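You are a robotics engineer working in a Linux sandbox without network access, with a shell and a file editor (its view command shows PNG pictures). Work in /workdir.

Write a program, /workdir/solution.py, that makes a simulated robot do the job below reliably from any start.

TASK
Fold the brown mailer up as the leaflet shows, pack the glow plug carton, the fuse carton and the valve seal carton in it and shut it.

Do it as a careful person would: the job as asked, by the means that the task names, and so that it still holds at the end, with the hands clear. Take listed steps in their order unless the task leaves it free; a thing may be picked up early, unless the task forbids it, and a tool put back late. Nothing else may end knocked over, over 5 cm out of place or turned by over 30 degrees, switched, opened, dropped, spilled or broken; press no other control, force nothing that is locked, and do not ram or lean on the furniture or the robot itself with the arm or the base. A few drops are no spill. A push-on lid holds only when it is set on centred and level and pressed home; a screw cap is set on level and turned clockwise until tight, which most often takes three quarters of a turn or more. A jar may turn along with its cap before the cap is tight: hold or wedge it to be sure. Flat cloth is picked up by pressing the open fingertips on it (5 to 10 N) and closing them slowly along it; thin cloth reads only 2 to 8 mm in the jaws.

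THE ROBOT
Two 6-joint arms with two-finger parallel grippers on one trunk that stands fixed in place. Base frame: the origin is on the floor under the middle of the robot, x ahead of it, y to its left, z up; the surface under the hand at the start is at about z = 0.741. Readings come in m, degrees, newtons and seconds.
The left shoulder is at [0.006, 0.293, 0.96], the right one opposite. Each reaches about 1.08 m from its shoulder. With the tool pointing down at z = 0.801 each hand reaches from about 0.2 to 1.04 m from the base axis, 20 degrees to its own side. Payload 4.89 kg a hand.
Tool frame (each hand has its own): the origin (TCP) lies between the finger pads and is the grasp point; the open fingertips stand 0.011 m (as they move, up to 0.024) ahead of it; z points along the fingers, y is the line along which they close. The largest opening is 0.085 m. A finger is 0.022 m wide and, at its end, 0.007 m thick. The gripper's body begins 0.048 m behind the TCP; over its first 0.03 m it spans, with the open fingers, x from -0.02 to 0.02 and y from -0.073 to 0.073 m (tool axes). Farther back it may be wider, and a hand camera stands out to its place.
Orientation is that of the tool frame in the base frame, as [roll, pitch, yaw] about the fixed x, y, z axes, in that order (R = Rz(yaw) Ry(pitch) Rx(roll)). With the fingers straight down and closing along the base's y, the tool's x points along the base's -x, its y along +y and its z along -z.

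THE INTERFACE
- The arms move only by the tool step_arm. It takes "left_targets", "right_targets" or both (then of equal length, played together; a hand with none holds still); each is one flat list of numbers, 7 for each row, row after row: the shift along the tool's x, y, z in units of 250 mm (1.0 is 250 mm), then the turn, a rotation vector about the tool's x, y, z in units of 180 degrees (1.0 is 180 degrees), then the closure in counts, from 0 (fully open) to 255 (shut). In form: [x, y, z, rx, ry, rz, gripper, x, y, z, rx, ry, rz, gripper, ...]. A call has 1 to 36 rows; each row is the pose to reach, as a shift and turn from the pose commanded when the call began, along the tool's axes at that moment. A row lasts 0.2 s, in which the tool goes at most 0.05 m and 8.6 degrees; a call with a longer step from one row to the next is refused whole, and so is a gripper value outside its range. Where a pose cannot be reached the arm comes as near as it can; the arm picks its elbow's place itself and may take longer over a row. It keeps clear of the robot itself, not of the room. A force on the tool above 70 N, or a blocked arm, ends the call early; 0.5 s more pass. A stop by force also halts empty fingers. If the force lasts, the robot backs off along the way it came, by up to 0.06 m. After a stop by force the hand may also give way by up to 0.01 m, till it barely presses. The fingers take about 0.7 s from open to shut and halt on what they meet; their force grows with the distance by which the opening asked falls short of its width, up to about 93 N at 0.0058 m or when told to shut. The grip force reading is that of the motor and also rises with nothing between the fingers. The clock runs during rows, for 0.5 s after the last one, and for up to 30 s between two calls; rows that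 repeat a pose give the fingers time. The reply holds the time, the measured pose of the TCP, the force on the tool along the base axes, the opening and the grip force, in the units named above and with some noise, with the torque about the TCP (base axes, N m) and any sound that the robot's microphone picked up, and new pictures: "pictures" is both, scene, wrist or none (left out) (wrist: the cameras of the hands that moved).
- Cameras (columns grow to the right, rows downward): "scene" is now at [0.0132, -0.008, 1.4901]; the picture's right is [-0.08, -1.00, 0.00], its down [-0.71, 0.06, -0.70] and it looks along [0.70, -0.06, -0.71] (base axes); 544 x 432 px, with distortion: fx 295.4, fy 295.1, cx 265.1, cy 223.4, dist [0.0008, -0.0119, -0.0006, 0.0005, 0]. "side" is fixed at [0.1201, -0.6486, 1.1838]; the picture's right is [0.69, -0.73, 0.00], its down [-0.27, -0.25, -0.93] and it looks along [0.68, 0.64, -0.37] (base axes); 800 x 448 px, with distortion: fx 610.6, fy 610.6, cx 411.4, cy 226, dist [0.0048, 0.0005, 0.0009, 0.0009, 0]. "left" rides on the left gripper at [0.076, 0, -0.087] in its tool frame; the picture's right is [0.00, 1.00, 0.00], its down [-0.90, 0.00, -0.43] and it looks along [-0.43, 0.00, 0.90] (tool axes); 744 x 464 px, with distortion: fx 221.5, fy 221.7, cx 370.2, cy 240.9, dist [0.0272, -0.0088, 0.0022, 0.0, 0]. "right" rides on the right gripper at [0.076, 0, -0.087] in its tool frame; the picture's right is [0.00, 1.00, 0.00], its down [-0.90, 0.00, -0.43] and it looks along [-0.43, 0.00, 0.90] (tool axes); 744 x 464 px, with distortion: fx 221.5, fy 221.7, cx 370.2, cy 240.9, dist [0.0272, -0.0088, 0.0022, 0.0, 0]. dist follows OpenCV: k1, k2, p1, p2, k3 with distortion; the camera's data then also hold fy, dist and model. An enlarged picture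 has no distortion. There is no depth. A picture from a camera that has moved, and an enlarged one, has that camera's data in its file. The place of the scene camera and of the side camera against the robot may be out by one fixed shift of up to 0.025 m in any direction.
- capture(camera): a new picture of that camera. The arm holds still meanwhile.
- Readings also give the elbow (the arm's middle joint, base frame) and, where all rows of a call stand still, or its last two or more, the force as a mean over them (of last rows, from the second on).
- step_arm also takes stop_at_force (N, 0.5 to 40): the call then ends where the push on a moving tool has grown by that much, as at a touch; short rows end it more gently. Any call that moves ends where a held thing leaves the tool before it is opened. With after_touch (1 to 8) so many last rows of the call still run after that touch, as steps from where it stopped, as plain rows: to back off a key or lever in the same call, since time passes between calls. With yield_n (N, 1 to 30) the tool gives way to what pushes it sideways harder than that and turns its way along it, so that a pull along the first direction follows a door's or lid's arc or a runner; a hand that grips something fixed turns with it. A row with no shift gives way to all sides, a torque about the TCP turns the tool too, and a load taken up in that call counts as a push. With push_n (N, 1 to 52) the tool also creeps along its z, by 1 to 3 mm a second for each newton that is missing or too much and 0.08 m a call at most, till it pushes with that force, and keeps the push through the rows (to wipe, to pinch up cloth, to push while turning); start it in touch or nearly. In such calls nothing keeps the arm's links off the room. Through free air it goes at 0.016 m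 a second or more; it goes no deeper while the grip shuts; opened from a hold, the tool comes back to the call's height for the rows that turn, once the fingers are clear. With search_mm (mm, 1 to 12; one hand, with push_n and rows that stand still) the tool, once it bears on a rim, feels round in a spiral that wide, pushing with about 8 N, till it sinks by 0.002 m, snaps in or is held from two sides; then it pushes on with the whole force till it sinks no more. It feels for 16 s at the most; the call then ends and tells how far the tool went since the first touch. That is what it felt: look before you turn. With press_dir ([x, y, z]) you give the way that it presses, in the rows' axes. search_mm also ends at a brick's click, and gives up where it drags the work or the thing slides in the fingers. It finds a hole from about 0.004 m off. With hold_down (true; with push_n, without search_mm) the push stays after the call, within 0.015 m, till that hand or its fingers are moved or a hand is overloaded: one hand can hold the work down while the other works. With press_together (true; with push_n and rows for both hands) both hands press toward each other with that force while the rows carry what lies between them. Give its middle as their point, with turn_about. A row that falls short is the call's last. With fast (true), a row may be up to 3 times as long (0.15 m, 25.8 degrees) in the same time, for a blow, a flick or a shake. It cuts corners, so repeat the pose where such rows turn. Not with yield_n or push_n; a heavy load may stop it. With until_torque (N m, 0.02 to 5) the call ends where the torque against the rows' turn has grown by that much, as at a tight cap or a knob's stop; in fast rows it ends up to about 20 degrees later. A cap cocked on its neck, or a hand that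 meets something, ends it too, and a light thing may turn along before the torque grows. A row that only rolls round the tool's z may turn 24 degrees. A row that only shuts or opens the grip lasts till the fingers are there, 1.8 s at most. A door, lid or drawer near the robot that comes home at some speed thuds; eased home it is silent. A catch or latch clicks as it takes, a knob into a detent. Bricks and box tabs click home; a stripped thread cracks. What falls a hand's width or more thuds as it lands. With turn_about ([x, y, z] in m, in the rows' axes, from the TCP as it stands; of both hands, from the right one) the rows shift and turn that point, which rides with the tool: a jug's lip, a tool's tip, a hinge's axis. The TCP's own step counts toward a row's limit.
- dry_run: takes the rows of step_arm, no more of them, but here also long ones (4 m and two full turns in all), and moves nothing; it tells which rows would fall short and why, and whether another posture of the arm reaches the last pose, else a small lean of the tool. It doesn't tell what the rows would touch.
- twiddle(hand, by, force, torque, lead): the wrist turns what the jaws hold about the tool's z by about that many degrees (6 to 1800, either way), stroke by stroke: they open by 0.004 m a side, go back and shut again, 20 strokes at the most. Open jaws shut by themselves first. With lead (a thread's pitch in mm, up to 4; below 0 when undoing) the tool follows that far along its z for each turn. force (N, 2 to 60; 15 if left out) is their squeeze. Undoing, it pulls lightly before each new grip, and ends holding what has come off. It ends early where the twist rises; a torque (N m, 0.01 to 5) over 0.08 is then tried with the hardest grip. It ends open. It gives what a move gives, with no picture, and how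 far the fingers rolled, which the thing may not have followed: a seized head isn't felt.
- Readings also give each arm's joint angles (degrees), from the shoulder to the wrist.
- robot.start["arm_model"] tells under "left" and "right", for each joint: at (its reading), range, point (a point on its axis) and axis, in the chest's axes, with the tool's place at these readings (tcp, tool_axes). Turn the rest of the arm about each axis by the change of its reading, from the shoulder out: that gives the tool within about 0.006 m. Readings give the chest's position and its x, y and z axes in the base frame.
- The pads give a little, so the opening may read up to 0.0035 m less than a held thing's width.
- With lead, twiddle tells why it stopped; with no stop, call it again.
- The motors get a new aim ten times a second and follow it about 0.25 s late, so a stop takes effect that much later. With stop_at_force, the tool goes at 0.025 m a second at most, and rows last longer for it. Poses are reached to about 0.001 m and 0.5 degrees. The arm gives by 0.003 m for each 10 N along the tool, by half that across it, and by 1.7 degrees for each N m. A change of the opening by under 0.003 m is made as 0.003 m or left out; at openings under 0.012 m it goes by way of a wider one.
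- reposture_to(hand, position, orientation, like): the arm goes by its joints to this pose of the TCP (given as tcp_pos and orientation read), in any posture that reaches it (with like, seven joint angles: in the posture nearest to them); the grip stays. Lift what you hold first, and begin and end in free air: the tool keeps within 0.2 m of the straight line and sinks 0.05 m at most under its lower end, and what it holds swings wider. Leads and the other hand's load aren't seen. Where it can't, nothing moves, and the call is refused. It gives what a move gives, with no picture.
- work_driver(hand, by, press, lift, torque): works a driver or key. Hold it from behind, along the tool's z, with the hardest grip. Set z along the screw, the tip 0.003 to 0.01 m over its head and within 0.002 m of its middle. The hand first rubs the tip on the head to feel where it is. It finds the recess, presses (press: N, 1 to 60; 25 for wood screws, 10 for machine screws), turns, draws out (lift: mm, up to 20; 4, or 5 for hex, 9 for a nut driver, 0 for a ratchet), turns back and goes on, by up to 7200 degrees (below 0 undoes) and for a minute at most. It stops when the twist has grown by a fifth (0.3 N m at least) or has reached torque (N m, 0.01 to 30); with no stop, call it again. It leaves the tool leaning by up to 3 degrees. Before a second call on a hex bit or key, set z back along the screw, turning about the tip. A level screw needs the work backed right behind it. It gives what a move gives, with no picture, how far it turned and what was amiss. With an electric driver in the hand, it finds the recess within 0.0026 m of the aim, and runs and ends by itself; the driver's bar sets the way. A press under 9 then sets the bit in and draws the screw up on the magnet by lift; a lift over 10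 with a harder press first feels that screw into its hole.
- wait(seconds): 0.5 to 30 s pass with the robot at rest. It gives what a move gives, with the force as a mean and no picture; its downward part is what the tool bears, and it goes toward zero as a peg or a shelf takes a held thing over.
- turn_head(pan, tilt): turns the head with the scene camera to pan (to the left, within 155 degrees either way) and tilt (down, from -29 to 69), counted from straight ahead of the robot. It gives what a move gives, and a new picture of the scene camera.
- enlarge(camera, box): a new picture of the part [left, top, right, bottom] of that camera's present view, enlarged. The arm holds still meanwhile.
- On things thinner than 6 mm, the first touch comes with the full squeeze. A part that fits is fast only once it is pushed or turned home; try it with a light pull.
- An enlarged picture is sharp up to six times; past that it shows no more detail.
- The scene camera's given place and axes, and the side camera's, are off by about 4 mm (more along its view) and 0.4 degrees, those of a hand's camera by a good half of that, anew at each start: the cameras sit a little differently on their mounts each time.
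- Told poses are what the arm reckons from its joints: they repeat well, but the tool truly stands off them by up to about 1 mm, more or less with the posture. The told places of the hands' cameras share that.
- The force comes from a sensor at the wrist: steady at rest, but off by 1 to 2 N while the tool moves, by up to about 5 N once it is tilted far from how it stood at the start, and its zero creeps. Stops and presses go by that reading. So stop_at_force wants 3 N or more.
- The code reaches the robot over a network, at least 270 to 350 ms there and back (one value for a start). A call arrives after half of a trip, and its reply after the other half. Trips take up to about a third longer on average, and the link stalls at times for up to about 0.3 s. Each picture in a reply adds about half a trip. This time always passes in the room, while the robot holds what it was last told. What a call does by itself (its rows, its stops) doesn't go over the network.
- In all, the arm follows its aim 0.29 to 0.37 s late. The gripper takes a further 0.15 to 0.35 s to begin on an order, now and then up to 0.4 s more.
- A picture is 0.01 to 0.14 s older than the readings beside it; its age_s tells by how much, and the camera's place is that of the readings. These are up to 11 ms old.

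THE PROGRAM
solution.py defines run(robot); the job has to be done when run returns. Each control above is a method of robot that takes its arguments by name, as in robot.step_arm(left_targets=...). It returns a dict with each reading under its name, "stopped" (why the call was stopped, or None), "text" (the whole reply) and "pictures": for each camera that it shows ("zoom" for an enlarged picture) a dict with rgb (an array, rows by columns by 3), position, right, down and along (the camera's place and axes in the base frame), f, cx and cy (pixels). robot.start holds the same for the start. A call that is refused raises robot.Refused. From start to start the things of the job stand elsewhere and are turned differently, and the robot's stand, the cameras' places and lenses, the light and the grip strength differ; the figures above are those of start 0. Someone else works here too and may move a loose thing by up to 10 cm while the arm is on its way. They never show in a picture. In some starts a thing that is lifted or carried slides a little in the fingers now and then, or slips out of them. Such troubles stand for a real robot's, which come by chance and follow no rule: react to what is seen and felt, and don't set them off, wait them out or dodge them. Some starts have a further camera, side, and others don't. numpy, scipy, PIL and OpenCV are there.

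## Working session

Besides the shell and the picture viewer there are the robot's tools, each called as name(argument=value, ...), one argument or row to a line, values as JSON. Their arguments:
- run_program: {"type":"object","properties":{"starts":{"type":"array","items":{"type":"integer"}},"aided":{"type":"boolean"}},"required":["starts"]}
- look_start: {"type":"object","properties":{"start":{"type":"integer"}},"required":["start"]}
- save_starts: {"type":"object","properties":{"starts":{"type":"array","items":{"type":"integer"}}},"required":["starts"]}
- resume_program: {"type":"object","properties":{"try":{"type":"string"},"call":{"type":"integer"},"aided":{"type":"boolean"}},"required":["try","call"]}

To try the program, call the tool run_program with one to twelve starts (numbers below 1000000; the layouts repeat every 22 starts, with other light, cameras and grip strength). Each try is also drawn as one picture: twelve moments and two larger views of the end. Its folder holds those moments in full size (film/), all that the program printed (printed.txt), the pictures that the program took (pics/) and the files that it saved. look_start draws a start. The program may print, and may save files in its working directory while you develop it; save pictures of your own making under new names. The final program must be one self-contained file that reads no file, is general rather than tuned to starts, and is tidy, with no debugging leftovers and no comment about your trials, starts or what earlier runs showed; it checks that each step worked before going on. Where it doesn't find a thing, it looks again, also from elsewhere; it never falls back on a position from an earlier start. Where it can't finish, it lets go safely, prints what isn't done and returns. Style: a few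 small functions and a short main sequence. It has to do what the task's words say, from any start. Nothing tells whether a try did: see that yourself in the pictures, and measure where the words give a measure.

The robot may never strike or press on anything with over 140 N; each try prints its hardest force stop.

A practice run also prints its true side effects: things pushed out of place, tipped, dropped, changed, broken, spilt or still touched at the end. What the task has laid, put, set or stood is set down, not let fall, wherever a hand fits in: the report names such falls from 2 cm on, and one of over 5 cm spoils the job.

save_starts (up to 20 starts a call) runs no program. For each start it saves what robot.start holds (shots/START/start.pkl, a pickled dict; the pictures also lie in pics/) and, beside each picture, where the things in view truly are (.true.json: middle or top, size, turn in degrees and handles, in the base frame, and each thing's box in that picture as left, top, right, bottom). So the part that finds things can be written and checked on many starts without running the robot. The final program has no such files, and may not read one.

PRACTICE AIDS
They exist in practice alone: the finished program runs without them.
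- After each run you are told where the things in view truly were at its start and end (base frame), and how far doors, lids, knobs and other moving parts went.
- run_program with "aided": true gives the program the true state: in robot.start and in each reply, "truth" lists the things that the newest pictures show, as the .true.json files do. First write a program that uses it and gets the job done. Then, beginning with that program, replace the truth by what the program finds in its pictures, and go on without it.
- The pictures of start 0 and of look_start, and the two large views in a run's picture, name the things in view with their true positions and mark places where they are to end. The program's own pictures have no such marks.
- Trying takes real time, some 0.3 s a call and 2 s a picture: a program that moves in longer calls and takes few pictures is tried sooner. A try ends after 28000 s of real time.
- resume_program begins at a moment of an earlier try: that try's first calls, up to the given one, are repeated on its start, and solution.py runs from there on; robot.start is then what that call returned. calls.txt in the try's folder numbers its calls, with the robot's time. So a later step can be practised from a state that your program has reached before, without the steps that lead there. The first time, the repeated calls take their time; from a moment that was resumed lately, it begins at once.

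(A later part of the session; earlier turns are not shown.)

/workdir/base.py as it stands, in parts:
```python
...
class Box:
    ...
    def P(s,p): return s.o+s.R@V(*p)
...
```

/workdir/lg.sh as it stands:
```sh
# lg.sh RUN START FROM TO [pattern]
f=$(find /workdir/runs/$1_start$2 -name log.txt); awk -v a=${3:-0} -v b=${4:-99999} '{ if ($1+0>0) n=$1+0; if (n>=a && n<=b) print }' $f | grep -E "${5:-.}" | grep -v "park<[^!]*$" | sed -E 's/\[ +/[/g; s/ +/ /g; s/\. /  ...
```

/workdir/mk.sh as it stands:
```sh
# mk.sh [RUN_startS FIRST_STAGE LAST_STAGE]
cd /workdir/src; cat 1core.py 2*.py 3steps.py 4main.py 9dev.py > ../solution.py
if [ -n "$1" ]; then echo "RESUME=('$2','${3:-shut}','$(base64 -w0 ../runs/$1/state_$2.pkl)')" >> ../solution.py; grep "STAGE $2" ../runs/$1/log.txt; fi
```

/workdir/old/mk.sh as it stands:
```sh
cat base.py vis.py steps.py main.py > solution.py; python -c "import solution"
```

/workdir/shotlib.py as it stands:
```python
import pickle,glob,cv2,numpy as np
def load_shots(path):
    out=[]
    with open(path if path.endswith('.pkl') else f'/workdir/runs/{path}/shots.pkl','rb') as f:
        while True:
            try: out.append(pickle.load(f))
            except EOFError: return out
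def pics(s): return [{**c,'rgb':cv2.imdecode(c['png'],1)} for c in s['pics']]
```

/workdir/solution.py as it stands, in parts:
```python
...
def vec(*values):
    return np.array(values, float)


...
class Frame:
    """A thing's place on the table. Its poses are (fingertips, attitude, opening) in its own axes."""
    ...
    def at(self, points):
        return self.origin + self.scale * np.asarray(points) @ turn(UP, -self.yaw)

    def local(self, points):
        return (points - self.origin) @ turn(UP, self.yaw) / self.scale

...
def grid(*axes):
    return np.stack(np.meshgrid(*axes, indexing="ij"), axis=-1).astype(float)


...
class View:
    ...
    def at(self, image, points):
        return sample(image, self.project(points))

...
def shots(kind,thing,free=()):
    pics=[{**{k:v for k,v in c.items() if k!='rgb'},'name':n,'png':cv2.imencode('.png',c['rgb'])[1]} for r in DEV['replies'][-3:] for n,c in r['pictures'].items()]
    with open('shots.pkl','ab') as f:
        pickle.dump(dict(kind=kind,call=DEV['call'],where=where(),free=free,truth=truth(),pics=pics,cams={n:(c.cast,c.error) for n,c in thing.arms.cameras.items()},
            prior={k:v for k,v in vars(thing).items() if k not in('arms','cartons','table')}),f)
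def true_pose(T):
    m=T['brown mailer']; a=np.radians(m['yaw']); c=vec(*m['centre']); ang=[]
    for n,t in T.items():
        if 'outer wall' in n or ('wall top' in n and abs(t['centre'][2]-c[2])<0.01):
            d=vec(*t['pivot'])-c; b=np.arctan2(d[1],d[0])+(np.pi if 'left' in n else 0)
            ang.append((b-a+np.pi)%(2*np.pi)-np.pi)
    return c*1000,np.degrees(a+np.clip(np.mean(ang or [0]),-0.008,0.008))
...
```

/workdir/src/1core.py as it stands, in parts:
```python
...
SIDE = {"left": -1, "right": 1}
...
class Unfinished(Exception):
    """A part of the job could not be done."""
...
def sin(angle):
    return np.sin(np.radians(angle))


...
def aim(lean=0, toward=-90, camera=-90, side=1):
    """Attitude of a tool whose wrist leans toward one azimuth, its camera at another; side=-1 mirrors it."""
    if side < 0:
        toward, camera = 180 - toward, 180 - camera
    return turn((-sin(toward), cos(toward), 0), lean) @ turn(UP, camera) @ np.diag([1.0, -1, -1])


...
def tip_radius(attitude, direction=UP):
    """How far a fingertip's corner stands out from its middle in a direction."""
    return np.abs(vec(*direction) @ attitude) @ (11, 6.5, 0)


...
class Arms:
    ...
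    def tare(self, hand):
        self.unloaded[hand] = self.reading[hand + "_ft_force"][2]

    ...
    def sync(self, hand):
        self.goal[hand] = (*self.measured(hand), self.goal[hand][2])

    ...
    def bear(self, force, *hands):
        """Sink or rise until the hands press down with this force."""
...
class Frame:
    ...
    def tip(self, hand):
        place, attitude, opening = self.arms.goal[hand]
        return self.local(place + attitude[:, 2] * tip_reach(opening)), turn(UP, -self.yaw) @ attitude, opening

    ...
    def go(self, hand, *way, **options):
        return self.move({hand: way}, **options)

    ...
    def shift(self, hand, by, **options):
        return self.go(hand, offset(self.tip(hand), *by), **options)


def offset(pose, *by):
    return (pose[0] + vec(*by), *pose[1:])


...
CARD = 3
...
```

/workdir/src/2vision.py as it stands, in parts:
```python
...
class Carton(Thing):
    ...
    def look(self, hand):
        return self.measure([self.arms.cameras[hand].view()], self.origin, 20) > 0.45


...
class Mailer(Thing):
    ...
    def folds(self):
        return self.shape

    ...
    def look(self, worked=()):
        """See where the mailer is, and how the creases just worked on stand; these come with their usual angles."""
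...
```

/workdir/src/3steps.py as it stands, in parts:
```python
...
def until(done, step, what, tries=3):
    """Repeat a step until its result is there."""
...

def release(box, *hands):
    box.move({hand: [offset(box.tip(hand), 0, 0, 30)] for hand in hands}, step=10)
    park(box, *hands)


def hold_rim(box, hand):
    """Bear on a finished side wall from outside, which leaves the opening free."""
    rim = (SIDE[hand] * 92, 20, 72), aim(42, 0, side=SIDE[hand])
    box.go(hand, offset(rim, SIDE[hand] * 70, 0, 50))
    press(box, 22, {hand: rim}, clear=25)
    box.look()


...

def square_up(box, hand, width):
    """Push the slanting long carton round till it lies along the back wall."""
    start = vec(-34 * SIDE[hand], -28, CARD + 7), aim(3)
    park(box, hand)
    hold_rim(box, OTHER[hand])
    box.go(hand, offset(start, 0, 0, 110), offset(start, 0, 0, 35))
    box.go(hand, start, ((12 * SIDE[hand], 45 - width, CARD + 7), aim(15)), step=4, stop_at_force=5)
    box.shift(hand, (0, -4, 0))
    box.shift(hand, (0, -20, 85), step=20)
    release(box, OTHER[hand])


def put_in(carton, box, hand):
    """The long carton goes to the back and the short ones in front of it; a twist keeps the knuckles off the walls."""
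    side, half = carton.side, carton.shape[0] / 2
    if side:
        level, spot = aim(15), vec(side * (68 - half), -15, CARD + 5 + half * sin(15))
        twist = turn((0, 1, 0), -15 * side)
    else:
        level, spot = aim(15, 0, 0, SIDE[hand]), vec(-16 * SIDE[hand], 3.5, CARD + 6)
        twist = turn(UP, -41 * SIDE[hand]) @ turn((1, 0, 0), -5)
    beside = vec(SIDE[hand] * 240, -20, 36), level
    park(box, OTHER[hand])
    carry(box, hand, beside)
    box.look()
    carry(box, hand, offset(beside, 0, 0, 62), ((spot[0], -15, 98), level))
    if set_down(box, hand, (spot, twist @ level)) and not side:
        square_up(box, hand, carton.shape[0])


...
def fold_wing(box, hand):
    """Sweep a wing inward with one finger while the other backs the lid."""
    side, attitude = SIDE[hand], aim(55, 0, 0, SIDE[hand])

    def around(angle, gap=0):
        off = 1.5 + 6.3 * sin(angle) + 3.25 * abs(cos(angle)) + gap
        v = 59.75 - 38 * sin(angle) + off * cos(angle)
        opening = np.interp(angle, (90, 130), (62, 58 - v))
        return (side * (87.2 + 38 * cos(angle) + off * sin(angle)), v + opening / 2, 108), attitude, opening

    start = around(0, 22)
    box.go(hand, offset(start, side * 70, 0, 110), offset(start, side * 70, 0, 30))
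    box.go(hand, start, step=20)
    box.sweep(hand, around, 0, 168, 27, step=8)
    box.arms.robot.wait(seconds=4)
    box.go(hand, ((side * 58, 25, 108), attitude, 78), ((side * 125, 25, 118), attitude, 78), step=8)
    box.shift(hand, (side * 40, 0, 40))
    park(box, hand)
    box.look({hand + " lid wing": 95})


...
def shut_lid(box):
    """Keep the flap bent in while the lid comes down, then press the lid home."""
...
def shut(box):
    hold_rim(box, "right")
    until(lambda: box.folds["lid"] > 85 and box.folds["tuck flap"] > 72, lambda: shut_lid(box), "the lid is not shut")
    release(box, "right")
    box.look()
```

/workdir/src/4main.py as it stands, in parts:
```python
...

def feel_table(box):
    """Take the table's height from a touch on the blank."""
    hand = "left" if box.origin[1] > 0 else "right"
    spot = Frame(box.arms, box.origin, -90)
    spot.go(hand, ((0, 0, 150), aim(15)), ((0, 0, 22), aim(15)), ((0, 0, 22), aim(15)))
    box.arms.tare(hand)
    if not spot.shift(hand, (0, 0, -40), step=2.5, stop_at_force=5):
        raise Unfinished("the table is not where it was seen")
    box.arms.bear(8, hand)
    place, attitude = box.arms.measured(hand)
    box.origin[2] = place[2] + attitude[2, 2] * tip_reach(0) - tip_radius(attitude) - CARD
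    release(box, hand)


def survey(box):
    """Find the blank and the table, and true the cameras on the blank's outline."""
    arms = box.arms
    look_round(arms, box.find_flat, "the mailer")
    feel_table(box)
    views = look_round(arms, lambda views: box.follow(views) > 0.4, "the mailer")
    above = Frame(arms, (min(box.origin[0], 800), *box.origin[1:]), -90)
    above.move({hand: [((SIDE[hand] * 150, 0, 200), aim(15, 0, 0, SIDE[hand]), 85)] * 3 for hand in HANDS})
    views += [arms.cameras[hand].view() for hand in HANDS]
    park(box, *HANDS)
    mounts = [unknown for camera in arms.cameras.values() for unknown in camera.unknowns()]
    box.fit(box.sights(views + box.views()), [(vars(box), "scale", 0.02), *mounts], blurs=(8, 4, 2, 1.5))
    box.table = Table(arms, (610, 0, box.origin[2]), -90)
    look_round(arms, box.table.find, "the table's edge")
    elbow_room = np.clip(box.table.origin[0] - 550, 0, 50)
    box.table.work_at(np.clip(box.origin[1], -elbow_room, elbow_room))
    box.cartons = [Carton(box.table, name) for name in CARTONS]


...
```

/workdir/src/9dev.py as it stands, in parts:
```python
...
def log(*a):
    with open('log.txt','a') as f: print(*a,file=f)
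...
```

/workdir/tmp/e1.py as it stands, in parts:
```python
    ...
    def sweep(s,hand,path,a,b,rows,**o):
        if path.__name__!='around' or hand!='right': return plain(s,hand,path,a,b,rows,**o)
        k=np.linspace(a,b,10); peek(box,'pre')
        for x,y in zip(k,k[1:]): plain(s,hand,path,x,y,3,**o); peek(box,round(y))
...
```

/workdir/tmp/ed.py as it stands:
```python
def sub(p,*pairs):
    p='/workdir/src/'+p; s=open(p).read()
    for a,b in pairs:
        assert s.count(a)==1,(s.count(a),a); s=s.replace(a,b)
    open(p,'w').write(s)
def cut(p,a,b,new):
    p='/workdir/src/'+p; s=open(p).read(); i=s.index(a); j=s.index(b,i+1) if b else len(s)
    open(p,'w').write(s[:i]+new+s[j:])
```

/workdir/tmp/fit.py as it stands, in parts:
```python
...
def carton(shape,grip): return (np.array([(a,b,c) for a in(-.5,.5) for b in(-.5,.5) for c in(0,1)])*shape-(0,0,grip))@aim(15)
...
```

resume_program(
  try="084_start219",
  call=445,
  aided=true,
)

```text
start 219: the program ran to its end; ended at 1053 s after 79 calls; force stops 0; side effects: none; picture: runs/086_start219/film.png
truly, at the start (base frame, m): brown mailer middle [0.759, -0.09, 0.746], turned -64.0 degrees; glow plug carton middle [0.7, 0.256, 0.754], turned -106.0 degrees; brown mailer inside top [0.762, -0.088, 0.748], turned -64.0 degrees; fuse carton middle [0.729, -0.356, 0.752], turned -170.0 degrees; valve seal carton middle [1.036, -0.225, 0.753], turned -25.0 degrees; brown mailer left inner wall middle [0.668, 0.098, 0.746], turned to 0.0 degrees (shut 90.0, open 0.0); brown mailer left wall top middle [0.684, 0.064, 0.746], turned to 0.0 degrees (shut 90.0, open 0.0); brown mailer left outer wall middle [0.701, 0.03, 0.746], turned to -0.0 degrees (shut 90.0, open 0.0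); brown mailer left front ear middle [0.626, -0.021, 0.746], turned to -0.0 degrees (shut 90.0, open 0.0); brown mailer right front ear middle [0.73, -0.237, 0.746], turned to -0.0 degrees (shut 90.0, open 0.0); brown mailer right inner wall middle [0.849, -0.277, 0.746], turned to 0.0 degrees (shut 90.0, open 0.0); brown mailer left back ear middle [0.787, 0.057, 0.746], turned to 0.0 degrees (shut 90.0, open 0.0); brown mailer right wall top middle [0.833, -0.244, 0.746], turned to 0.0 degrees (shut 90.0, open 0.0); brown mailer right outer wall middle [0.816, -0.21, 0.746], turned to -0.0 degrees (shut 90.0, open 0.0); brown mailer front wall middle [0.677, -0.129, 0.746], turned to 0.0 degrees (shut 90.0, open 0.0); brown mailer left lid wing middle [0.872, 0.09, 0.746], turned to 0.0 degrees (shut 90.0, open 0.0)
truly, at the end (base frame, m): brown mailer middle [0.732, 0.17, 0.746], turned -90.0 degrees; glow plug carton middle [0.769, 0.179, 0.757], turned 90.0 degrees; brown mailer inside top [0.736, 0.17, 0.748], turned -90.0 degrees; fuse carton middle [0.708, 0.135, 0.755], turned -90.0 degrees; valve seal carton middle [0.708, 0.213, 0.756], turned -1.0 degrees; brown mailer right lid wing middle [0.763, 0.088, 0.87], turned to 99.9 degrees (shut 90.0, open 0.0); brown mailer left lid wing middle [0.763, 0.254, 0.87], turned to 98.4 degrees (shut 90.0, open 0.0); brown mailer right wall top middle [0.732, 0.075, 0.815], turned to 91.9 degrees (shut 90.0, open 0.0); brown mailer left wall top middle [0.732, 0.266, 0.815], turned to 92.9 degrees (shut 90.0, open 0.0); brown mailer right front ear middle [0.701, 0.075, 0.78], turned to 89.5 degrees (shut 90.0, open 0.0); brown mailer right outer wall middle [0.732, 0.072, 0.781], turned to 89.6 degrees (shut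 90.0, open 0.0); brown mailer right inner wall middle [0.732, 0.079, 0.781], turned to 87.5 degrees (shut 90.0, open 0.0); brown mailer left front ear middle [0.7, 0.266, 0.78], turned to 89.5 degrees (shut 90.0, open 0.0); brown mailer left outer wall middle [0.732, 0.269, 0.781], turned to 89.6 degrees (shut 90.0, open 0.0); brown mailer left inner wall middle [0.732, 0.262, 0.781], turned to 86.5 degrees (shut 90.0, open 0.0); brown mailer tuck flap middle [0.763, 0.171, 0.943], turned to 55.3 degrees (shut 90.0, open 0.0)
truly, parts that move: brown mailer left inner wall turns from 90 (shut) to 0 (open) degrees: 0 at the start, 0 to 86.6 on the way, 86.5 at the end; brown mailer left wall top turns from 90 (shut) to 0 (open) degrees: 0 at the start, 0 to 94.1 on the way, 92.9 at the end; brown mailer left outer wall turns from 90 (shut) to 0 (open) degrees: -0 at the start, -0 to 90.3 on the way, 89.6 at the end; brown mailer left front ear turns from 90 (shut) to 0 (open) degrees: -0 at the start, -0 to 90 on the way, 89.5 at the end; brown mailer right front ear turns from 90 (shut) to 0 (open) degrees: -0 at the start, -0 to 89.6 on the way, 89.5 at the end; brown mailer right inner wall turns from 90 (shut) to 0 (open) degrees: 0 at the start, 0 to 87.6 on the way, 87.5 at the end; brown mailer left back ear turns from 90 (shut) to 0 (open) degrees: 0 at the start, 0 to 89.9 on the way, 89.5 at the end; brown mailer right wall top turns from 90 (shut) to 0 (open) degrees: 0 at the start, 0 to 93 on the way, 91.9 at the end
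pre [ 0.5 -0.3  1.9] -0.4 0 g[-7. 39. 10.] f[ 36. -21.   8.] v[-42. -21.   9.] [-0.4  0.   2. ] [-1.5  2.7  1.3]
19 [ 1.5 -2.3  1.9] -1.4 0 g[-8. 39. 10.] f[ 35. -20.   8.] v[-43. -21.  10.] [-1.8  0.8  5.3] [ 0.   1.9 -0.4]
37 [ 1.5 -2.3  1.9] -1.4 0 g[-7. 38. 10.] f[ 35. -22.   9.] v[-43. -20.  10.] [-2.6  1.4  5. ] [ 0.5  1.1 -0.4]
56 [ 0.5 -2.3  1.9] -1.4 0 g[-8. 39. 10.] f[ 36. -20.   9.] v[-43. -21.  10.] [-2.3  1.9  4.6] [0.2 0.3 0.7]
75 [ 0.5 -1.3  2.9] -0.4 1 g[-7. 38. 10.] f[ 35. -22.   9.] v[-43. -21.   9.] [-2.   2.8  5. ] [-0.8 -0.4 -0.4]
93 [ 0.5 -1.3  1.9] -0.4 1 g[-8. 38. 10.] f[ 35. -21.  10.] v[-43. -21.  10.] [-1.7  3.   3.2] [-0.4  0.2  0.1]
112 [ 0.5 -0.3  2.9] -0.4 1 g[-8. 38. 10.] f[ 35. -22.   9.] v[-43. -22.   9.] [-2.2  2.8  5.7] [-0.8 -0.3  0.4]
131 [-0.5 -0.3  1.9] -0.4 0 g[-8. 38. 10.] f[ 36. -21.   8.] v[-42. -21.   9.] [0.2 3.2 5.9] [-0.9 -0.4  0.5]
149 [0.5 0.7 1.9] -0.4 0 g[-8. 37. 10.] f[ 35. -23.   8.] v[-43. -23.   9.] [-1.8  2.   6.3] [-2.2  0.7  0.9]
168 [-0.5  0.8  1.9] -0.4 0 g[-8. 37. 10.] f[ 35. -23.   9.] v[-43. -23.  10.] [-1.1  3.2  2.7] [-0.7 -0.7  0.2]
end [ 0.8 -0.1  0.9] -0.2 0 g[-9. 37. 11.] f[ 35. -24.   9.] v[-43. -24.  10.] [-0.8 -0.3  1.2] [-0.5  0.7 -0.2]
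fold_lid_flaps 524 [1.  0.5 0.4] l=-3 tf=56
```

```bash
cd /workdir && sh lg.sh 086 219 0 9999 "inside|grip_wall|LOOK" | cut -c1-120 | head -32
```

```text
446 914s grip_wall<fold_lid_flaps | r [93.7 -40.3 89.4] F[-1 0 1] w30.4 g0
447 915s grip_wall<fold_lid_flaps | r [93.9 -20.8 45.2] F[0 -1 1] w30.4 g0
448 918s grip_wall<fold_lid_flaps | r [93.9 -19.9 43.9] F[0 -2 3] w9.6 g36
453 LOOK fold_lid_flaps<experiment q0.45 moved [-1.9 0.8] -0.4 err [-1 0.5 -0.4]
 inside g[-8 41 11.5] y0 t0 f[35 -17 9.5] y0 t0 v[-44 -16 10.5] y89 t0
464 LOOK fold_tuck_flap<fold_lid_flaps q0.45 moved [0.5 -0.2] 0.1 err [-0.5 0.3 -0.3] tf=56/56
 inside g[-8 40 11.5] y0 t0 f[35 -18 9.5] y0 t0 v[-44 -18 10.5] y89 t0
474 LOOK fold_wing<fold_lid_flaps q0.43 moved [-0 -0.1] 0.3 err [-0.5 0.3 -0 ] llw=96/nan
 inside g[-7 40 11.5] y0 t0 f[36 -20 9.5] y0 t0 v[-43 -19 11.5] y89 t0
481 LOOK fold_lid_flaps<experiment q0.51 moved [0.3 -0.2] 0.2 err [-0.2 0 0.1]
 inside g[-7 40 12.5] y0 t0 f[36 -20 10.5] y0 t0 v[-42 -20 11.5] y89 t0
482 992s grip_wall<fold_lid_flaps | l [-94.5 -39.6 87.5] F[0 -1 2] w30.4 g0
483 994s grip_wall<fold_lid_flaps | l [-95.1 -20.2 44.6] F[0 -1 2] w30.4 g0
484 997s grip_wall<fold_lid_flaps | l [-95.3 -20.1 42.5] F[0 0 4] w9.6 g35
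487 LOOK fold_lid_flaps<experiment q0.50 moved [-0.3 0.2] 0.3 err [-0.5 0.3 0.4]
 inside g[-7 39 11.5] y0 t0 f[36 -20 9.5] y0 t0 v[-42 -20 10.5] y89 t0
516 LOOK fold_wing<fold_lid_flaps q0.50 moved [0.2 -0.2] -0.3 err [-0.3 0.1 0.2] rlw=101/nan
 inside g[-8 37 11.5] y0 t0 f[35 -24 9.5] y0 t0 v[-42 -23 10.5] y89 t0
523 LOOK fold_lid_flaps<experiment q0.50 moved [0.6 0 ] 0.0 err [-0.8 0.1 0.2]
 inside g[-9 37 12.5] y0 t0 f[35 -24 10.5] y0 t0 v[-43 -24 11.5] y89 t0
```

```bash
cd /workdir && cat > tmp/creep.py <<'E'
import glob,re,sys,numpy as np
for f in sorted(glob.glob(f'/workdir/runs/{sys.argv[1]}/log.txt')):
    t=open(f).read()
    if 'STAGE shut' not in t or 'STAGE fold_lid_flaps' not in t: continue
    a,b=t.split('STAGE fold_lid_flaps')[0],t.split('STAGE shut')[0]
    def last(s):
        l=re.findall(r'inside .*',s)
        return {m[0]:np.array(m[1].split(),float) for m in re.findall(r'(\w)\[([^\]]*)\]',l[-1])} if l else {}
    A,B=last(a),last(b)
    ends=re.findall(r'shut_lid<shut \| l \[ *[-\d.]+ +-(?:4|5[0-4])[\d.]* +([\d.]+) *\] F\[([^\]]*)\]',t)
    if A: print(f.split('/')[-2],*[f'{k}{(B[k]-A[k])[:2].astype(int)}' for k in A if k in B],[(z,F.split()[2]) for z,F in ends])
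E
python3 tmp/creep.py '0[78]*'
```

```text
081_start182 g[2 0] f[0 1] v[-1  0] [('66.4', '7')]
082_start182 g[0 0] f[-1 -2] v[0 0] [('66.6', '5')]
083_start205 g[1 0] f[0 0] v[0 1] [('66.8', '4')]
083_start207 g[ 0 -1] f[ 0 -2] v[1 0] [('66.6', '4')]
083_start208 g[0 0] f[1 1] v[1 0] [('66.6', '4')]
083_start211 g[ 1 -2] f[-1 -4] v[ 0 -2] [('66.5', '4')]
083_start212 g[ 0 -1] f[0 0] v[ 0 -1] [('66.6', '5')]
083_start214 g[ 0 -1] f[ 0 -4] v[ 0 -2] [('65.8', '2')]
084_start206 g[ 0 -1] f[-1 -1] v[0 0] [('66.5', '5')]
084_start209 g[ 2 -1] f[1 0] v[4 1] [('66.6', '5')]
084_start210 g[0 0] f[ 0 -1] v[ 1 -1] [('73.2', '18'), ('67.3', '5')]
084_start213 g[-1  0] f[ 0 -1] v[-1 -1] [('66.5', '5')]
084_start215 g[1 0] f[ 0 -1] v[ 1 -1] [('66.8', '4')]
084_start216 g[-1  0] f[-1  0] v[-1  0] [('67.4', '6')]
084_start218 g[-1  0] f[-1  0] v[-1  1] [('66.3', '6')]
084_start219 g[ 0 -5] f[ 0 -7] v[ 1 -7] [('74.5', '20')]
```

```bash
cd /workdir && cat > tmp/wings.py <<'E'
import sys; sys.path.insert(0,'/workdir')
from shotlib import *
exec(open('/workdir/solution.py').read().split('STAGES=')[0])
for f in sorted(glob.glob(f'/workdir/runs/{sys.argv[1]}/shots.pkl')):
    S=[s for s in load_shots(f) if s['where'].startswith('hold_rim<shut')]
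    if not S: continue
    T=S[0]['truth']
    if 'brown mailer' not in T: continue
    F=Frame(None,*true_pose(T)); out=[]
    for n,t in sorted(T.items()):
        if 'wing' in n: out.append(f"{n[13]}{t['now']:.1f}")
        if 'carton' in n:
            C=Frame(None,vec(*t['centre'])*1000,t['yaw']); P=F.local(C.at(grid((-500,500),(-500,500),[0]).reshape(-1,3)*t['size']))
            out.append(f"{n[0]} u{P[:,0].min():.0f}..{P[:,0].max():.0f} v{P[:,1].min():.0f}..{P[:,1].max():.0f}")
    print(f.split('/')[-2],' | '.join(out))
E
sh mk.sh; python3 tmp/wings.py '08*';  python3 tmp/wings.py '07[3-6]*' | cut -c1-30 | tr '\n' ' '
```

```text
082_start182 l98.4 | r98.4 | f u-1..69 v-40..5 | g u-66..47 v21..54 | v u-70..-20 v-45..18
083_start205 l98.0 | r98.9 | f u3..74 v-36..10 | g u-68..34 v25..55 | v u-68..-16 v-47..17
083_start207 l97.0 | r97.1 | f u3..68 v-37..5 | g u-72..42 v22..54 | v u-70..-20 v-47..15
083_start208 l97.3 | r99.7 | f u2..74 v-38..8 | g u-66..42 v19..55 | v u-72..-18 v-48..18
083_start211 l99.1 | r97.4 | f u3..71 v-40..5 | g u-65..46 v21..53 | v u-70..-16 v-48..17
083_start212 l99.2 | r99.6 | f u4..70 v-38..5 | g u-64..46 v23..56 | v u-69..-19 v-46..15
083_start214 l96.4 | r98.0 | f u-6..70 v-45..3 | g u-68..40 v22..54 | v u-68..-16 v-52..14
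084_start206 l97.6 | r98.5 | f u-5..71 v-41..9 | g u-66..36 v24..54 | v u-74..-20 v-48..16
084_start209 l97.7 | r98.2 | f u5..73 v-39..5 | g u-64..42 v25..55 | v u-68..-12 v-47..21
084_start210 l99.3 | r98.2 | f u3..71 v-38..6 | g u-72..40 v20..54 | v u-70..-24 v-44..14
084_start213 l98.1 | r98.2 | f u3..74 v-40..6 | g u-66..40 v25..55 | v u-69..-17 v-48..16
084_start215 l98.1 | r97.6 | f u0..76 v-38..12 | g u-64..48 v23..55 | v u-68..-18 v-46..14
084_start216 l98.8 | r98.3 | f u-1..73 v-37..11 | g u-67..46 v23..56 | v u-69..-21 v-45..14
084_start218 l97.2 | r96.8 | f u-1..69 v-40..6 | g u-68..36 v24..54 | v u-70..-22 v-47..13
084_start219 l98.9 | r97.4 | f u-1..70 v-47..-1 | g u-57..41 v23..51 | v u-68..-18 v-53..8
```

```bash
cd /workdir && cat > tmp/p.py <<'E'
import sys; sys.path.insert(0,'tmp'); from ed import *
sub('3steps.py',
('''    rim = (SIDE[hand] * 92, 20, 72), aim(42, 0, side=SIDE[hand])''','''    rim = (SIDE[hand] * 94, 20, 72), aim(58, 0, side=SIDE[hand])'''),
('''def release(box, *hands):''','''def feel(frame, hand, spot):
    """The height of the surface near a spot, by a light press on it."""
    pose = vec(*spot), aim(15)
    frame.go(hand, offset(pose, 0, 0, 130), *[offset(pose, 0, 0, 22)] * 2)
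    frame.arms.tare(hand)
    if not frame.shift(hand, (0, 0, -40), step=2.5, stop_at_force=7):
        raise Unfinished("the mailer is not where it was seen")
    frame.arms.bear(8, hand)
    frame.arms.sync(hand)
    return frame.tip(hand)[0][2] - tip_radius(pose[1])


def release(box, *hands):'''),
('''    side, half = carton.side, carton.shape[0] / 2
    if side:
        level, spot = aim(15), vec(side * (68 - half), -15, CARD + 5 + half * sin(15))
''','''    side, (width, depth, _) = carton.side, carton.shape
    if side:
        room = 51 - box.cartons[0].shape[0]
        level, spot = aim(15), vec(side * (68 - width / 2), min(room - depth / 2, -8), CARD + 5 + width / 2 * sin(15))
'''),
('''        square_up(box, hand, carton.shape[0])''','''        square_up(box, hand, width)'''),
('''    box.arms.robot.wait(seconds=4)
''',''),
('''    until(lambda: box.folds["lid"] > 85 and box.folds["tuck flap"] > 72, lambda: shut_lid(box), "the lid is not shut")
    release(box, "right")
    box.look()
''','''    until(lambda: min(box.folds["lid"], box.folds["tuck flap"]) > 72, lambda: shut_lid(box), "the lid is not shut")
    release(box, "right")
    box.look()
    height = feel(box, "left", (0, -40, 72))
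    log('   lid height',height)
    release(box, "left")
    if height > 72:
        raise Unfinished("the lid stands ajar")
'''),
('''    feel_table(box)
''','''    hand = "left" if box.origin[1] > 0 else "right"
    box.origin[2] += feel(Frame(arms, box.origin, -90), hand, (0, 0, 0)) - CARD
    release(box, hand)
'''))
cut('3steps.py','def feel_table','def survey','') if 'def feel_table' in open('src/3steps.py').read() else None
E
cat tmp/ed.py; grep -n "feel_table" src/*
```

```text
def sub(p,*pairs):
    p='/workdir/src/'+p; s=open(p).read()
    for a,b in pairs:
        assert s.count(a)==1,(s.count(a),a); s=s.replace(a,b)
    open(p,'w').write(s)
def cut(p,a,b,new):
    p='/workdir/src/'+p; s=open(p).read(); i=s.index(a); j=s.index(b,i+1) if b else len(s)
    open(p,'w').write(s[:i]+new+s[j:])
src/4main.py:3:def feel_table(box):
src/4main.py:21:    feel_table(box)
```

```bash
cd /workdir && python3 - <<'E'
s=open('tmp/p.py').read()
s=s.replace("""'''),
('''    feel_table(box)
""","""'''))
cut('4main.py','def feel_table','def survey','')
sub('4main.py',('''    feel_table(box)
""").split("cut('3steps.py','def feel_table'")[0]
exec(s)
E
head -24 src/4main.py; sh mk.sh 084_start219 pack
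```

```text
# ---------------------------------------------------------------- the job

def survey(box):
    """Find the blank and the table, and true the cameras on the blank's outline."""
    arms = box.arms
    look_round(arms, box.find_flat, "the mailer")
    hand = "left" if box.origin[1] > 0 else "right"
    box.origin[2] += feel(Frame(arms, box.origin, -90), hand, (0, 0, 0)) - CARD
    release(box, hand)
    views = look_round(arms, lambda views: box.follow(views) > 0.4, "the mailer")
    above = Frame(arms, (min(box.origin[0], 800), *box.origin[1:]), -90)
    above.move({hand: [((SIDE[hand] * 150, 0, 200), aim(15, 0, 0, SIDE[hand]), 85)] * 3 for hand in HANDS})
    views += [arms.cameras[hand].view() for hand in HANDS]
    park(box, *HANDS)
    mounts = [unknown for camera in arms.cameras.values() for unknown in camera.unknowns()]
    box.fit(box.sights(views + box.views()), [(vars(box), "scale", 0.02), *mounts], blurs=(8, 4, 2, 1.5))
    box.table = Table(arms, (610, 0, box.origin[2]), -90)
    look_round(arms, box.table.find, "the table's edge")
    elbow_room = np.clip(box.table.origin[0] - 550, 0, 50)
    box.table.work_at(np.clip(box.origin[1], -elbow_room, elbow_room))
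    box.cartons = [Carton(box.table, name) for name in CARTONS]


def raise_walls(box):
292 ==== STAGE pack
```

resume_program(
  try="084_start219",
  call=292,
  aided=true,
)

```text
start 219: the program ran to its end; ended at 1106 s after 247 calls; force stops 0; side effects: none; picture: runs/087_start219/film.png
truly, at the start (base frame, m): brown mailer middle [0.759, -0.09, 0.746], turned -64.0 degrees; glow plug carton middle [0.7, 0.256, 0.754], turned -106.0 degrees; brown mailer inside top [0.762, -0.088, 0.748], turned -64.0 degrees; fuse carton middle [0.729, -0.356, 0.752], turned -170.0 degrees; valve seal carton middle [1.036, -0.225, 0.753], turned -25.0 degrees; brown mailer left inner wall middle [0.668, 0.098, 0.746], turned to 0.0 degrees (shut 90.0, open 0.0); brown mailer left wall top middle [0.684, 0.064, 0.746], turned to 0.0 degrees (shut 90.0, open 0.0); brown mailer left outer wall middle [0.701, 0.03, 0.746], turned to -0.0 degrees (shut 90.0, open 0.0); brown mailer left front ear middle [0.626, -0.021, 0.746], turned to -0.0 degrees (shut 90.0, open 0.0); brown mailer right front ear middle [0.73, -0.237, 0.746], turned to -0.0 degrees (shut 90.0, open 0.0); brown mailer right inner wall middle [0.849, -0.277, 0.746], turned to 0.0 degrees (shut 90.0, open 0.0); brown mailer left back ear middle [0.787, 0.057, 0.746], turned to 0.0 degrees (shut 90.0, open 0.0); brown mailer right wall top middle [0.833, -0.244, 0.746], turned to 0.0 degrees (shut 90.0, open 0.0); brown mailer right outer wall middle [0.816, -0.21, 0.746], turned to -0.0 degrees (shut 90.0, open 0.0); brown mailer front wall middle [0.677, -0.129, 0.746], turned to 0.0 degrees (shut 90.0, open 0.0); brown mailer left lid wing middle [0.872, 0.09, 0.746],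 turned to 0.0 degrees (shut 90.0, open 0.0)
truly, at the end (base frame, m): brown mailer middle [0.733, 0.172, 0.746], turned -90.0 degrees; glow plug carton middle [0.772, 0.181, 0.757], turned 90.0 degrees; brown mailer inside top [0.737, 0.172, 0.748], turned -90.0 degrees; fuse carton middle [0.721, 0.137, 0.755], turned -90.0 degrees; valve seal carton middle [0.722, 0.216, 0.756], turned -1.0 degrees; brown mailer left wall top middle [0.734, 0.267, 0.815], turned to 92.8 degrees (shut 90.0, open 0.0); brown mailer right wall top middle [0.733, 0.077, 0.815], turned to 91.7 degrees (shut 90.0, open 0.0); brown mailer left front ear middle [0.702, 0.267, 0.78], turned to 89.5 degrees (shut 90.0, open 0.0); brown mailer right front ear middle [0.702, 0.077, 0.78], turned to 89.5 degrees (shut 90.0, open 0.0); brown mailer left outer wall middle [0.734, 0.271, 0.781], turned to 89.6 degrees (shut 90.0, open 0.0); brown mailer right outer wall middle [0.733, 0.074, 0.781], turned to 89.6 degrees (shut 90.0, open 0.0); brown mailer left lid wing middle [0.735, 0.259, 0.788], turned to 89.6 degrees (shut 90.0, open 0.0); brown mailer right lid wing middle [0.735, 0.085, 0.788], turned to 89.8 degrees (shut 90.0, open 0.0); brown mailer left inner wall middle [0.734, 0.263, 0.781], turned to 86.6 degrees (shut 90.0, open 0.0); brown mailer right inner wall middle [0.733, 0.081, 0.781], turned to 87.7 degrees (shut 90.0, open 0.0); brown mailer left back ear middle [0.764, 0.267, 0.779], turned to 89.5 degrees (shut 90.0, open 0.0)
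truly, parts that move: brown mailer left inner wall turns from 90 (shut) to 0 (open) degrees: 0 at the start, 0 to 108.7 on the way, 86.6 at the end; brown mailer left wall top turns from 90 (shut) to 0 (open) degrees: 0 at the start, 0 to 94.8 on the way, 92.8 at the end; brown mailer left outer wall turns from 90 (shut) to 0 (open) degrees: -0 at the start, -0 to 90.3 on the way, 89.6 at the end; brown mailer left front ear turns from 90 (shut) to 0 (open) degrees: -0 at the start, -0 to 152.5 on the way, 89.5 at the end; brown mailer right front ear turns from 90 (shut) to 0 (open) degrees: -0 at the start, -0 to 151.9 on the way, 89.5 at the end; brown mailer right inner wall turns from 90 (shut) to 0 (open) degrees: 0 at the start, 0 to 109.7 on the way, 87.7 at the end; brown mailer left back ear turns from 90 (shut) to 0 (open) degrees: 0 at the start, -24.1 to 149.8 on the way, 89.5 at the end; brown mailer right wall top turns from 90 (shut) to 0 (open) degrees: 0 at the start, 0 to 94.8 on the way, 91.7 at the end
shut 539 [0.7 1.4 0.7] tf=83
```

```bash
cd /workdir && sh lg.sh 087 219 0 9999 "inside|hold_rim|shut|lid height|square_up|set_down|wing<.*q|!!" 170 | uniq | tail -62; python3 tmp/wings.py '087*'
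```

```text
332 694s carry<set_down | l [16 3.9 35.9] F[0 0 1] w27.6 g4
333 697s set_down<put_in | l [16.1 4.6 9.4] F[1 0 1] w27.6 g3 !! STOP stopped in row 10 (left hand): the force on the tool changed by ASKED; the commanded pose now lies o
334 698s set_down<put_in | l [15.9 3.5 9.8] F[0 0 1] w33.6 g0
335 700s set_down<put_in | l [-5.8 -4.4 91.4] F[1 0 1] w33.6 g0
337 706s hold_rim<square_up | r [164.1 20.1 122.2] F[-2 -2 1]
338 708s press<hold_rim | r [93.8 19.9 89.3] F[-3 -1 1]
339 710s press<hold_rim | r [94 20.1 75.4] F[-3 -3 9]
344 LOOK hold_rim<square_up q0.51 moved [0.3 1.6] -0.3 err [0 0.3 0.2]
 inside g[16 5 12.5] y42 t0
345 718s square_up<put_in | l [33.6 -29.2 45.3] F[0 0 1] | r [93.8 19.7 74.4] F[-2 -4 21]
346 724s square_up<put_in | l [-12.2 15.8 11 ] F[0 -1 1] | r [93.9 19.7 74.4] F[-2 -4 22]
347 725s square_up<put_in | l [-11.5 12.1 10.9] F[0 0 2] | r [93.9 19.8 74.4] F[-2 -4 21]
348 728s square_up<put_in | l [-12.1 -6.9 95.1] F[0 0 1] | r [93.9 19.8 74.4] F[-2 -3 21]
349 729s release<square_up | r [93.8 18.3 95.3] F[-3 -1 0]
 inside g[-9 41 12.5] y0 t0
395 818s carry<set_down | r [33.3 -8.3 44.5] F[1 0 0] w70.1 g2
396 821s set_down<put_in | r [33.9 -7.5 15.9] F[1 0 1] w70.1 g3 !! STOP stopped in row 10 (right hand): the force on the tool changed by ASKED; the commanded pose now lie
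397 823s set_down<put_in | r [33.4 -8 17.6] F[1 0 1] w76.0 g0
398 824s set_down<put_in | r [11.8 -29.9 97.8] F[0 0 0] w76.0 g0
 inside g[-8 41 12.5] y0 t0 f[35 -8 10.5] y0 t0
444 912s carry<set_down | r [-43.4 -7.2 43.5] F[-1 -1 0] w48.4 g3
445 915s set_down<put_in | r [-43.4 -6.4 14 ] F[-1 -1 1] w48.4 g4
446 916s set_down<put_in | r [-42.9 -6.7 14.2] F[-1 -1 0] w54.4 g0
447 918s set_down<put_in | r [-22.5 -29 93.3] F[-1 -1 0] w54.0 g0
 inside g[-9 42 12.5] y0 t0 f[35 -8 10.5] y0 t0 v[-43 -7 11.5] y89 t0
 inside g[-8 41 12.5] y0 t0 f[35 -8 10.5] y0 t0 v[-43 -7 11.5] y89 t0
 inside g[-9 41 11.5] y0 t0 f[35 -9 9.5] y0 t0 v[-44 -7 10.5] y89 t0
480 LOOK fold_wing<fold_lid_flaps q0.43 moved [0.1 -0.4] 0.1 err [-0 0.7 -0.5] llw=87/nan
 inside g[-8 41 11.5] y0 t0 f[35 -8 9.5] y0 t0 v[-43 -7 10.5] y89 t0
 inside g[-8 40 12.5] y0 t0 f[36 -9 10.5] y0 t0 v[-43 -8 11.5] y89 t0
 inside g[-8 40 11.5] y0 t0 f[36 -9 9.5] y0 t0 v[-43 -8 11.5] y-90 t0
502 LOOK fold_wing<fold_lid_flaps q0.49 moved [0.2 0.4] 0.1 err [-0.5 0.1 -0 ] rlw=90/nan
 inside g[-9 38 11.5] y-0 t0 f[35 -12 9.5] y-0 t0 v[-43 -11 11.5] y90 t0
 inside g[-9 38 12.5] y-0 t0 f[35 -12 10.5] y-0 t0 v[-43 -11 11.5] y90 t0
509 ==== STAGE shut
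510 1050s hold_rim<shut | r [165.1 19.8 121.1] F[-3 -2 1]
511 1051s press<hold_rim | r [95.3 19.2 88.6] F[-3 -2 1]
512 1053s press<hold_rim | r [94.8 19.4 75.2] F[-3 -3 9]
517 LOOK hold_rim<shut q0.50 moved [0 0.1] 0.2 err [0.1 -0.2 0.1]
 inside g[-9 38 12.5] y-0 t0 f[35 -12 10.5] y1 t0 v[-43 -11 11.5] y90 t0
518 1062s shut_lid<shut | l [6.4 49.4 244.5] F[0 0 1] w70.8 g0 | r [94.8 19.5 74.6] F[-3 -4 19]
519 1065s shut_lid<shut | l [6.1 48.9 185.7] F[0 -1 3] w71.2 g0 | r [94.8 19.5 74.6] F[-3 -4 19]
520 1068s shut_lid<shut | l [6.1 38 163.2] F[1 -1 4] w40.0 g2 !! STOP stopped in row 6 (left hand): the held thing left the tool; the commanded pose is now the measured o
521 1069s shut_lid<shut | l [5.7 38.4 162.8] F[3 -1 4] w40.4 g2 | r [94.3 20.4 74.5] F[-2 -2 21]
522 1074s shut_lid<shut | l [4.4 -27.5 97.8] F[-1 -4 5] w40.0 g1 | r [94.1 20.6 74.4] F[-3 -1 20]
523 1078s shut_lid<shut | l [5.3 -51.3 65.7] F[0 -1 6] w56.4 g1 | r [94.1 20.4 74.4] F[-3 -1 20]
524 1079s release<shut_lid | l [5.2 -51.4 94.2] F[0 0 0] w55.9 g0 | r [94.1 20.5 74.4] F[-3 -2 20]
528 LOOK shut_lid<shut q0.48 moved [-0.7 2.6] -0.3 err [0.4 0.5 0.3] l=92/91 tf=83/89
 inside g[-8 38 12.5] y0 t0 f[35 -13 10.5] y0 t0 v[-43 -11 11.5] y-90 t0
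529 1087s release<shut | r [93.8 17.2 94.4] F[-3 -1 0]
533 LOOK shut<persist q0.53 moved [-0.7 -1.2] -0.5 err [-0.3 0.3 -0.1]
 inside g[-9 39 12.5] y0 t0 f[35 -12 10.5] y0 t0 v[-44 -11 11.5] y89 t0
534 1096s feel<shut | l [-0 -40.1 94.3] F[0 0 2]
535 1099s feel<shut | l [-0.2 -39.7 70 ] F[1 0 3] !! STOP stopped in row 13 (left hand): the force on the tool changed by ASKED; the commanded pose now lies on the row's 
 lid height 66.93121511856556
538 1103s release<shut | l [-0.3 -39.8 96.2] F[0 -1 1]
087_start219 l89.6 | r89.8 | f u-1..71 v-35..11 | g u-58..40 v24..52 | v u-68..-18 v-41..20
```

```bash
cd /workdir && python3 - <<'E'
import sys; sys.path.insert(0,'tmp'); from ed import *
sub('3steps.py',('''    box.sweep(hand, around, 0, 168, 27, step=8)
''','''    box.sweep(hand, around, 0, 168, 27, step=8)
    box.arms.robot.wait(seconds=1.5)
'''))
E
cat tmp/lt.py; python3 tmp/lt.py '08[34]*'; sh lg.sh 084 206 0 9999 "latch_side|roll_side" 150
```

```text
import sys,glob,re
for f in sorted(glob.glob('/workdir/runs/'+sys.argv[1]+'/log.txt')):
    out=[]; prev=None
    L=[l for l in open(f) if 'latch_side<' in l and 'park<' not in l]
    for h in 'rl':
        o=[]; lastg=0; k=0
        for l in L:
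            m=re.findall(r'\| '+h+r' \[([^\]]*)\] F\[([^\]]*)\] w([\d.]+) g(\d+)',l)
            if not m: continue
            p=[float(x) for x in m[0][0].split()]; F=[int(x) for x in m[0][1].split()]; w=float(m[0][2]); g=int(m[0][3])
            if abs(p[1]-15)>5 or p[2]>27: continue
            if p[2]>20.5 and F[2]<5: o.append(f'[{w}/{g}]')
            if 'click' in l: o.append('c'*l.count('click')+f'@{F[2]}')
        out.append(h+':'+''.join(o))
    if L: print(f.split('/')[-2][:3],f.split('/')[-2][9:],*out)
083 205 r:[9.2/46][10.4/1]cc@8 l:[9.2/22][9.6/4]cc@10
083 206 r:[21.6/27][21.6/27][10.8/28][9.6/2]cc@8 l:[23.2/26][20.8/24][9.6/21][10.0/2]cc@7
083 207 r:[9.7/34][9.7/1]cc@7 l:[9.1/26][9.7/2]cc@8
083 208 r:[9.2/32][9.5/2]cc@11 l:[15.2/0]cc@9
083 211 r:[9.2/34][10.3/1]cc@9 l:cc@10
083 212 r:[9.4/64][9.7/2]cc@5 l:[9.4/62][10.1/1]cc@7
083 214 r:[9.6/4]cc@16 l:[9.2/75][9.6/3]cc@10
083 218 r:[16.3/70][9.1/84][9.6/4]cc@14 l:[14.4/50][9.1/83][9.6/1]cc@11
084 206 r:[21.6/29][20.0/23][9.6/23][9.6/2]cc@7 l:[20.8/24][18.0/27][9.6/18][9.6/1]cc@7
084 209 r:[9.4/56][10.1/2]cc@7 l:[15.2/0]cc@10
084 210 r:cc@7 l:[17.8/37][11.9/16][9.1/54][10.1/1]cc@8
084 213 r:[9.1/17][9.5/1]cc@5 l:[9.1/15][9.5/1]cc@5
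084 215 r:[9.1/45][9.5/2]cc@7 l:[9.1/38][10.5/1]cc@6
084 216 r:[9.6/2]cc@9 l:[9.1/42][9.6/2]cc@7
084 218 r:[9.1/76][9.6/1]cc@5 l:[9.9/1]cc@14[24.0/0]
084 219 r:[9.2/29][9.6/1]cc@7 l:[9.2/36]cc@1[9.6/3]
179 387s roll_side<close_side | l [-96 0.3 61.8] F[0 -1 7] w40.4 g0 | r [295.6 14.5 22.7] F[1 -1 0] w62.4 g0
180 391s roll_side<close_side | l [-95.9 0.4 62 ] F[0 -1 7] w40.4 g0 | r [148.8 14.8 127.9] F[1 0 0] w62.0 g0
181 396s roll_side<close_side | r [81.9 14.4 78.1] F[0 0 2] w62.4 g0
182 400s roll_side<close_side | r [90.4 13.9 25.9] F[-3 1 4] w23.2 g27
183 403s latch_side<close_side | l [-95.4 0.1 61.8] F[2 -1 7] w40.4 g0 | r [92.8 13.9 26.1] F[-4 0 2] w21.6 g29
184 405s latch_side<close_side | l [-95.7 0.1 61.8] F[0 -1 7] w40.4 g0 | r [93.3 13.6 26.8] F[3 0 1] w20.0 g23
185 407s latch_side<close_side | r [93.5 13.8 26.1] F[1 -7 25] w19.6 g22
186 409s latch_side<close_side | r [93.5 14 26 ] F[2 -9 33] w18.8 g30
187 411s latch_side<close_side | r [93.5 14 26 ] F[3 -7 40] w18.4 g31
188 412s latch_side<close_side | r [93.6 14 25.9] F[7 -9 47] w18.0 g31
189 414s latch_side<close_side | r [93.7 14.5 22.3] F[6 -9 50] w18.4 g31
190 416s latch_side<close_side | r [93.7 15.5 19.1] F[6 -6 50] w18.4 g31
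191 418s latch_side<close_side | r [95.4 15.1 18.7] F[3 3 6] w15.2 g18
192 421s latch_side<close_side | r [95.8 13.8 24.3] F[3 1 -2] w9.6 g23
193 423s latch_side<close_side | r [96 14.7 25.8] F[3 0 0] w9.6 g2
194 425s latch_side<close_side | r [95.9 14.4 14.8] F[5 -1 7] w9.6 g2 !! heard: click, click
195 427s latch_side<close_side | r [95.8 14.4 14.4] F[5 -2 14] w9.6 g3
196 428s latch_side<close_side | r [95.6 14.3 13.6] F[6 -3 18] w9.6 g3
197 430s latch_side<close_side | r [95.7 14.1 13.2] F[5 -4 26] w9.6 g3
198 432s latch_side<close_side | r [95.6 14.1 12.8] F[5 -5 32] w9.6 g4
199 433s latch_side<close_side | r [95.6 14.3 12.6] F[6 -6 40] w9.6 g3
200 435s latch_side<close_side | r [95.6 13.7 14.6] F[3 1 -2] w9.6 g3
201 437s latch_side<close_side | r [94.9 13.9 30.6] F[1 0 0] w24.4 g0
202 439s latch_side<close_side | r [95.1 13.6 91.2] F[1 0 0] w24.4 g0
218 463s roll_side<close_side | l [-286.6 15.4 44.6] F[0 0 -1] w62.0 g0
219 466s roll_side<close_side | l [-148.5 15.2 127.2] F[0 0 -1] w62.0 g0
220 471s roll_side<close_side | l [-82.3 15.7 77.7] F[0 -1 0] w62.0 g0
221 476s roll_side<close_side | l [-91 15.9 24.2] F[7 -1 0] w23.6 g27
222 478s latch_side<close_side | l [-93.4 15.5 25.2] F[6 -2 1] w20.8 g24
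223 480s latch_side<close_side | l [-92.7 15.3 25.2] F[1 -1 -1] w18.0 g27
224 483s latch_side<close_side | l [-93 16.2 24.1] F[3 -5 24] w17.2 g25
225 484s latch_side<close_side | l [-93.2 16.2 24.1] F[3 -6 31] w17.2 g24
226 486s latch_side<close_side | l [-93 16.6 23.3] F[3 -8 37] w16.8 g24
227 487s latch_side<close_side | l [-92.8 17.1 20 ] F[4 -4 39] w16.8 g24
228 489s latch_side<close_side | l [-92.9 17.6 16.8] F[3 -5 39] w17.2 g24
229 490s latch_side<close_side | l [-93.1 17.6 16.2] F[2 -7 46] w16.8 g24
230 492s latch_side<close_side | l [-93.6 16.8 16 ] F[6 1 0] w15.9 g17
231 495s latch_side<close_side | l [-95.8 16.3 23.6] F[-1 0 -5] w9.6 g18
232 497s latch_side<close_side | l [-95.8 16.6 23.8] F[0 0 -1] w9.6 g1
233 499s latch_side<close_side | l [-95.7 15.6 14.3] F[0 -1 7] w9.6 g1 !! heard: click, click
234 501s latch_side<close_side | l [-95.7 15.4 13.6] F[-1 -2 14] w9.6 g1
235 503s latch_side<close_side | l [-95.7 15.3 13.1] F[-1 -2 20] w9.6 g1
236 504s latch_side<close_side | l [-95.5 15.3 12.5] F[-2 -2 26] w9.6 g1
237 506s latch_side<close_side | l [-95.4 15.2 12.1] F[-1 -4 35] w9.6 g1
238 508s latch_side<close_side | l [-95.5 15.3 14.6] F[1 0 -2] w9.6 g1
239 509s latch_side<close_side | l [-95.6 15.2 30.2] F[1 -1 -2] w24.4 g0
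240 511s latch_side<close_side | l [-95.7 15.3 90.6] F[1 -1 -2] w24.4 g0
```

```bash
cd /workdir && sh mk.sh && python3 -c "import ast;ast.parse(open('solution.py').read())"
```

```text
(no output)
```

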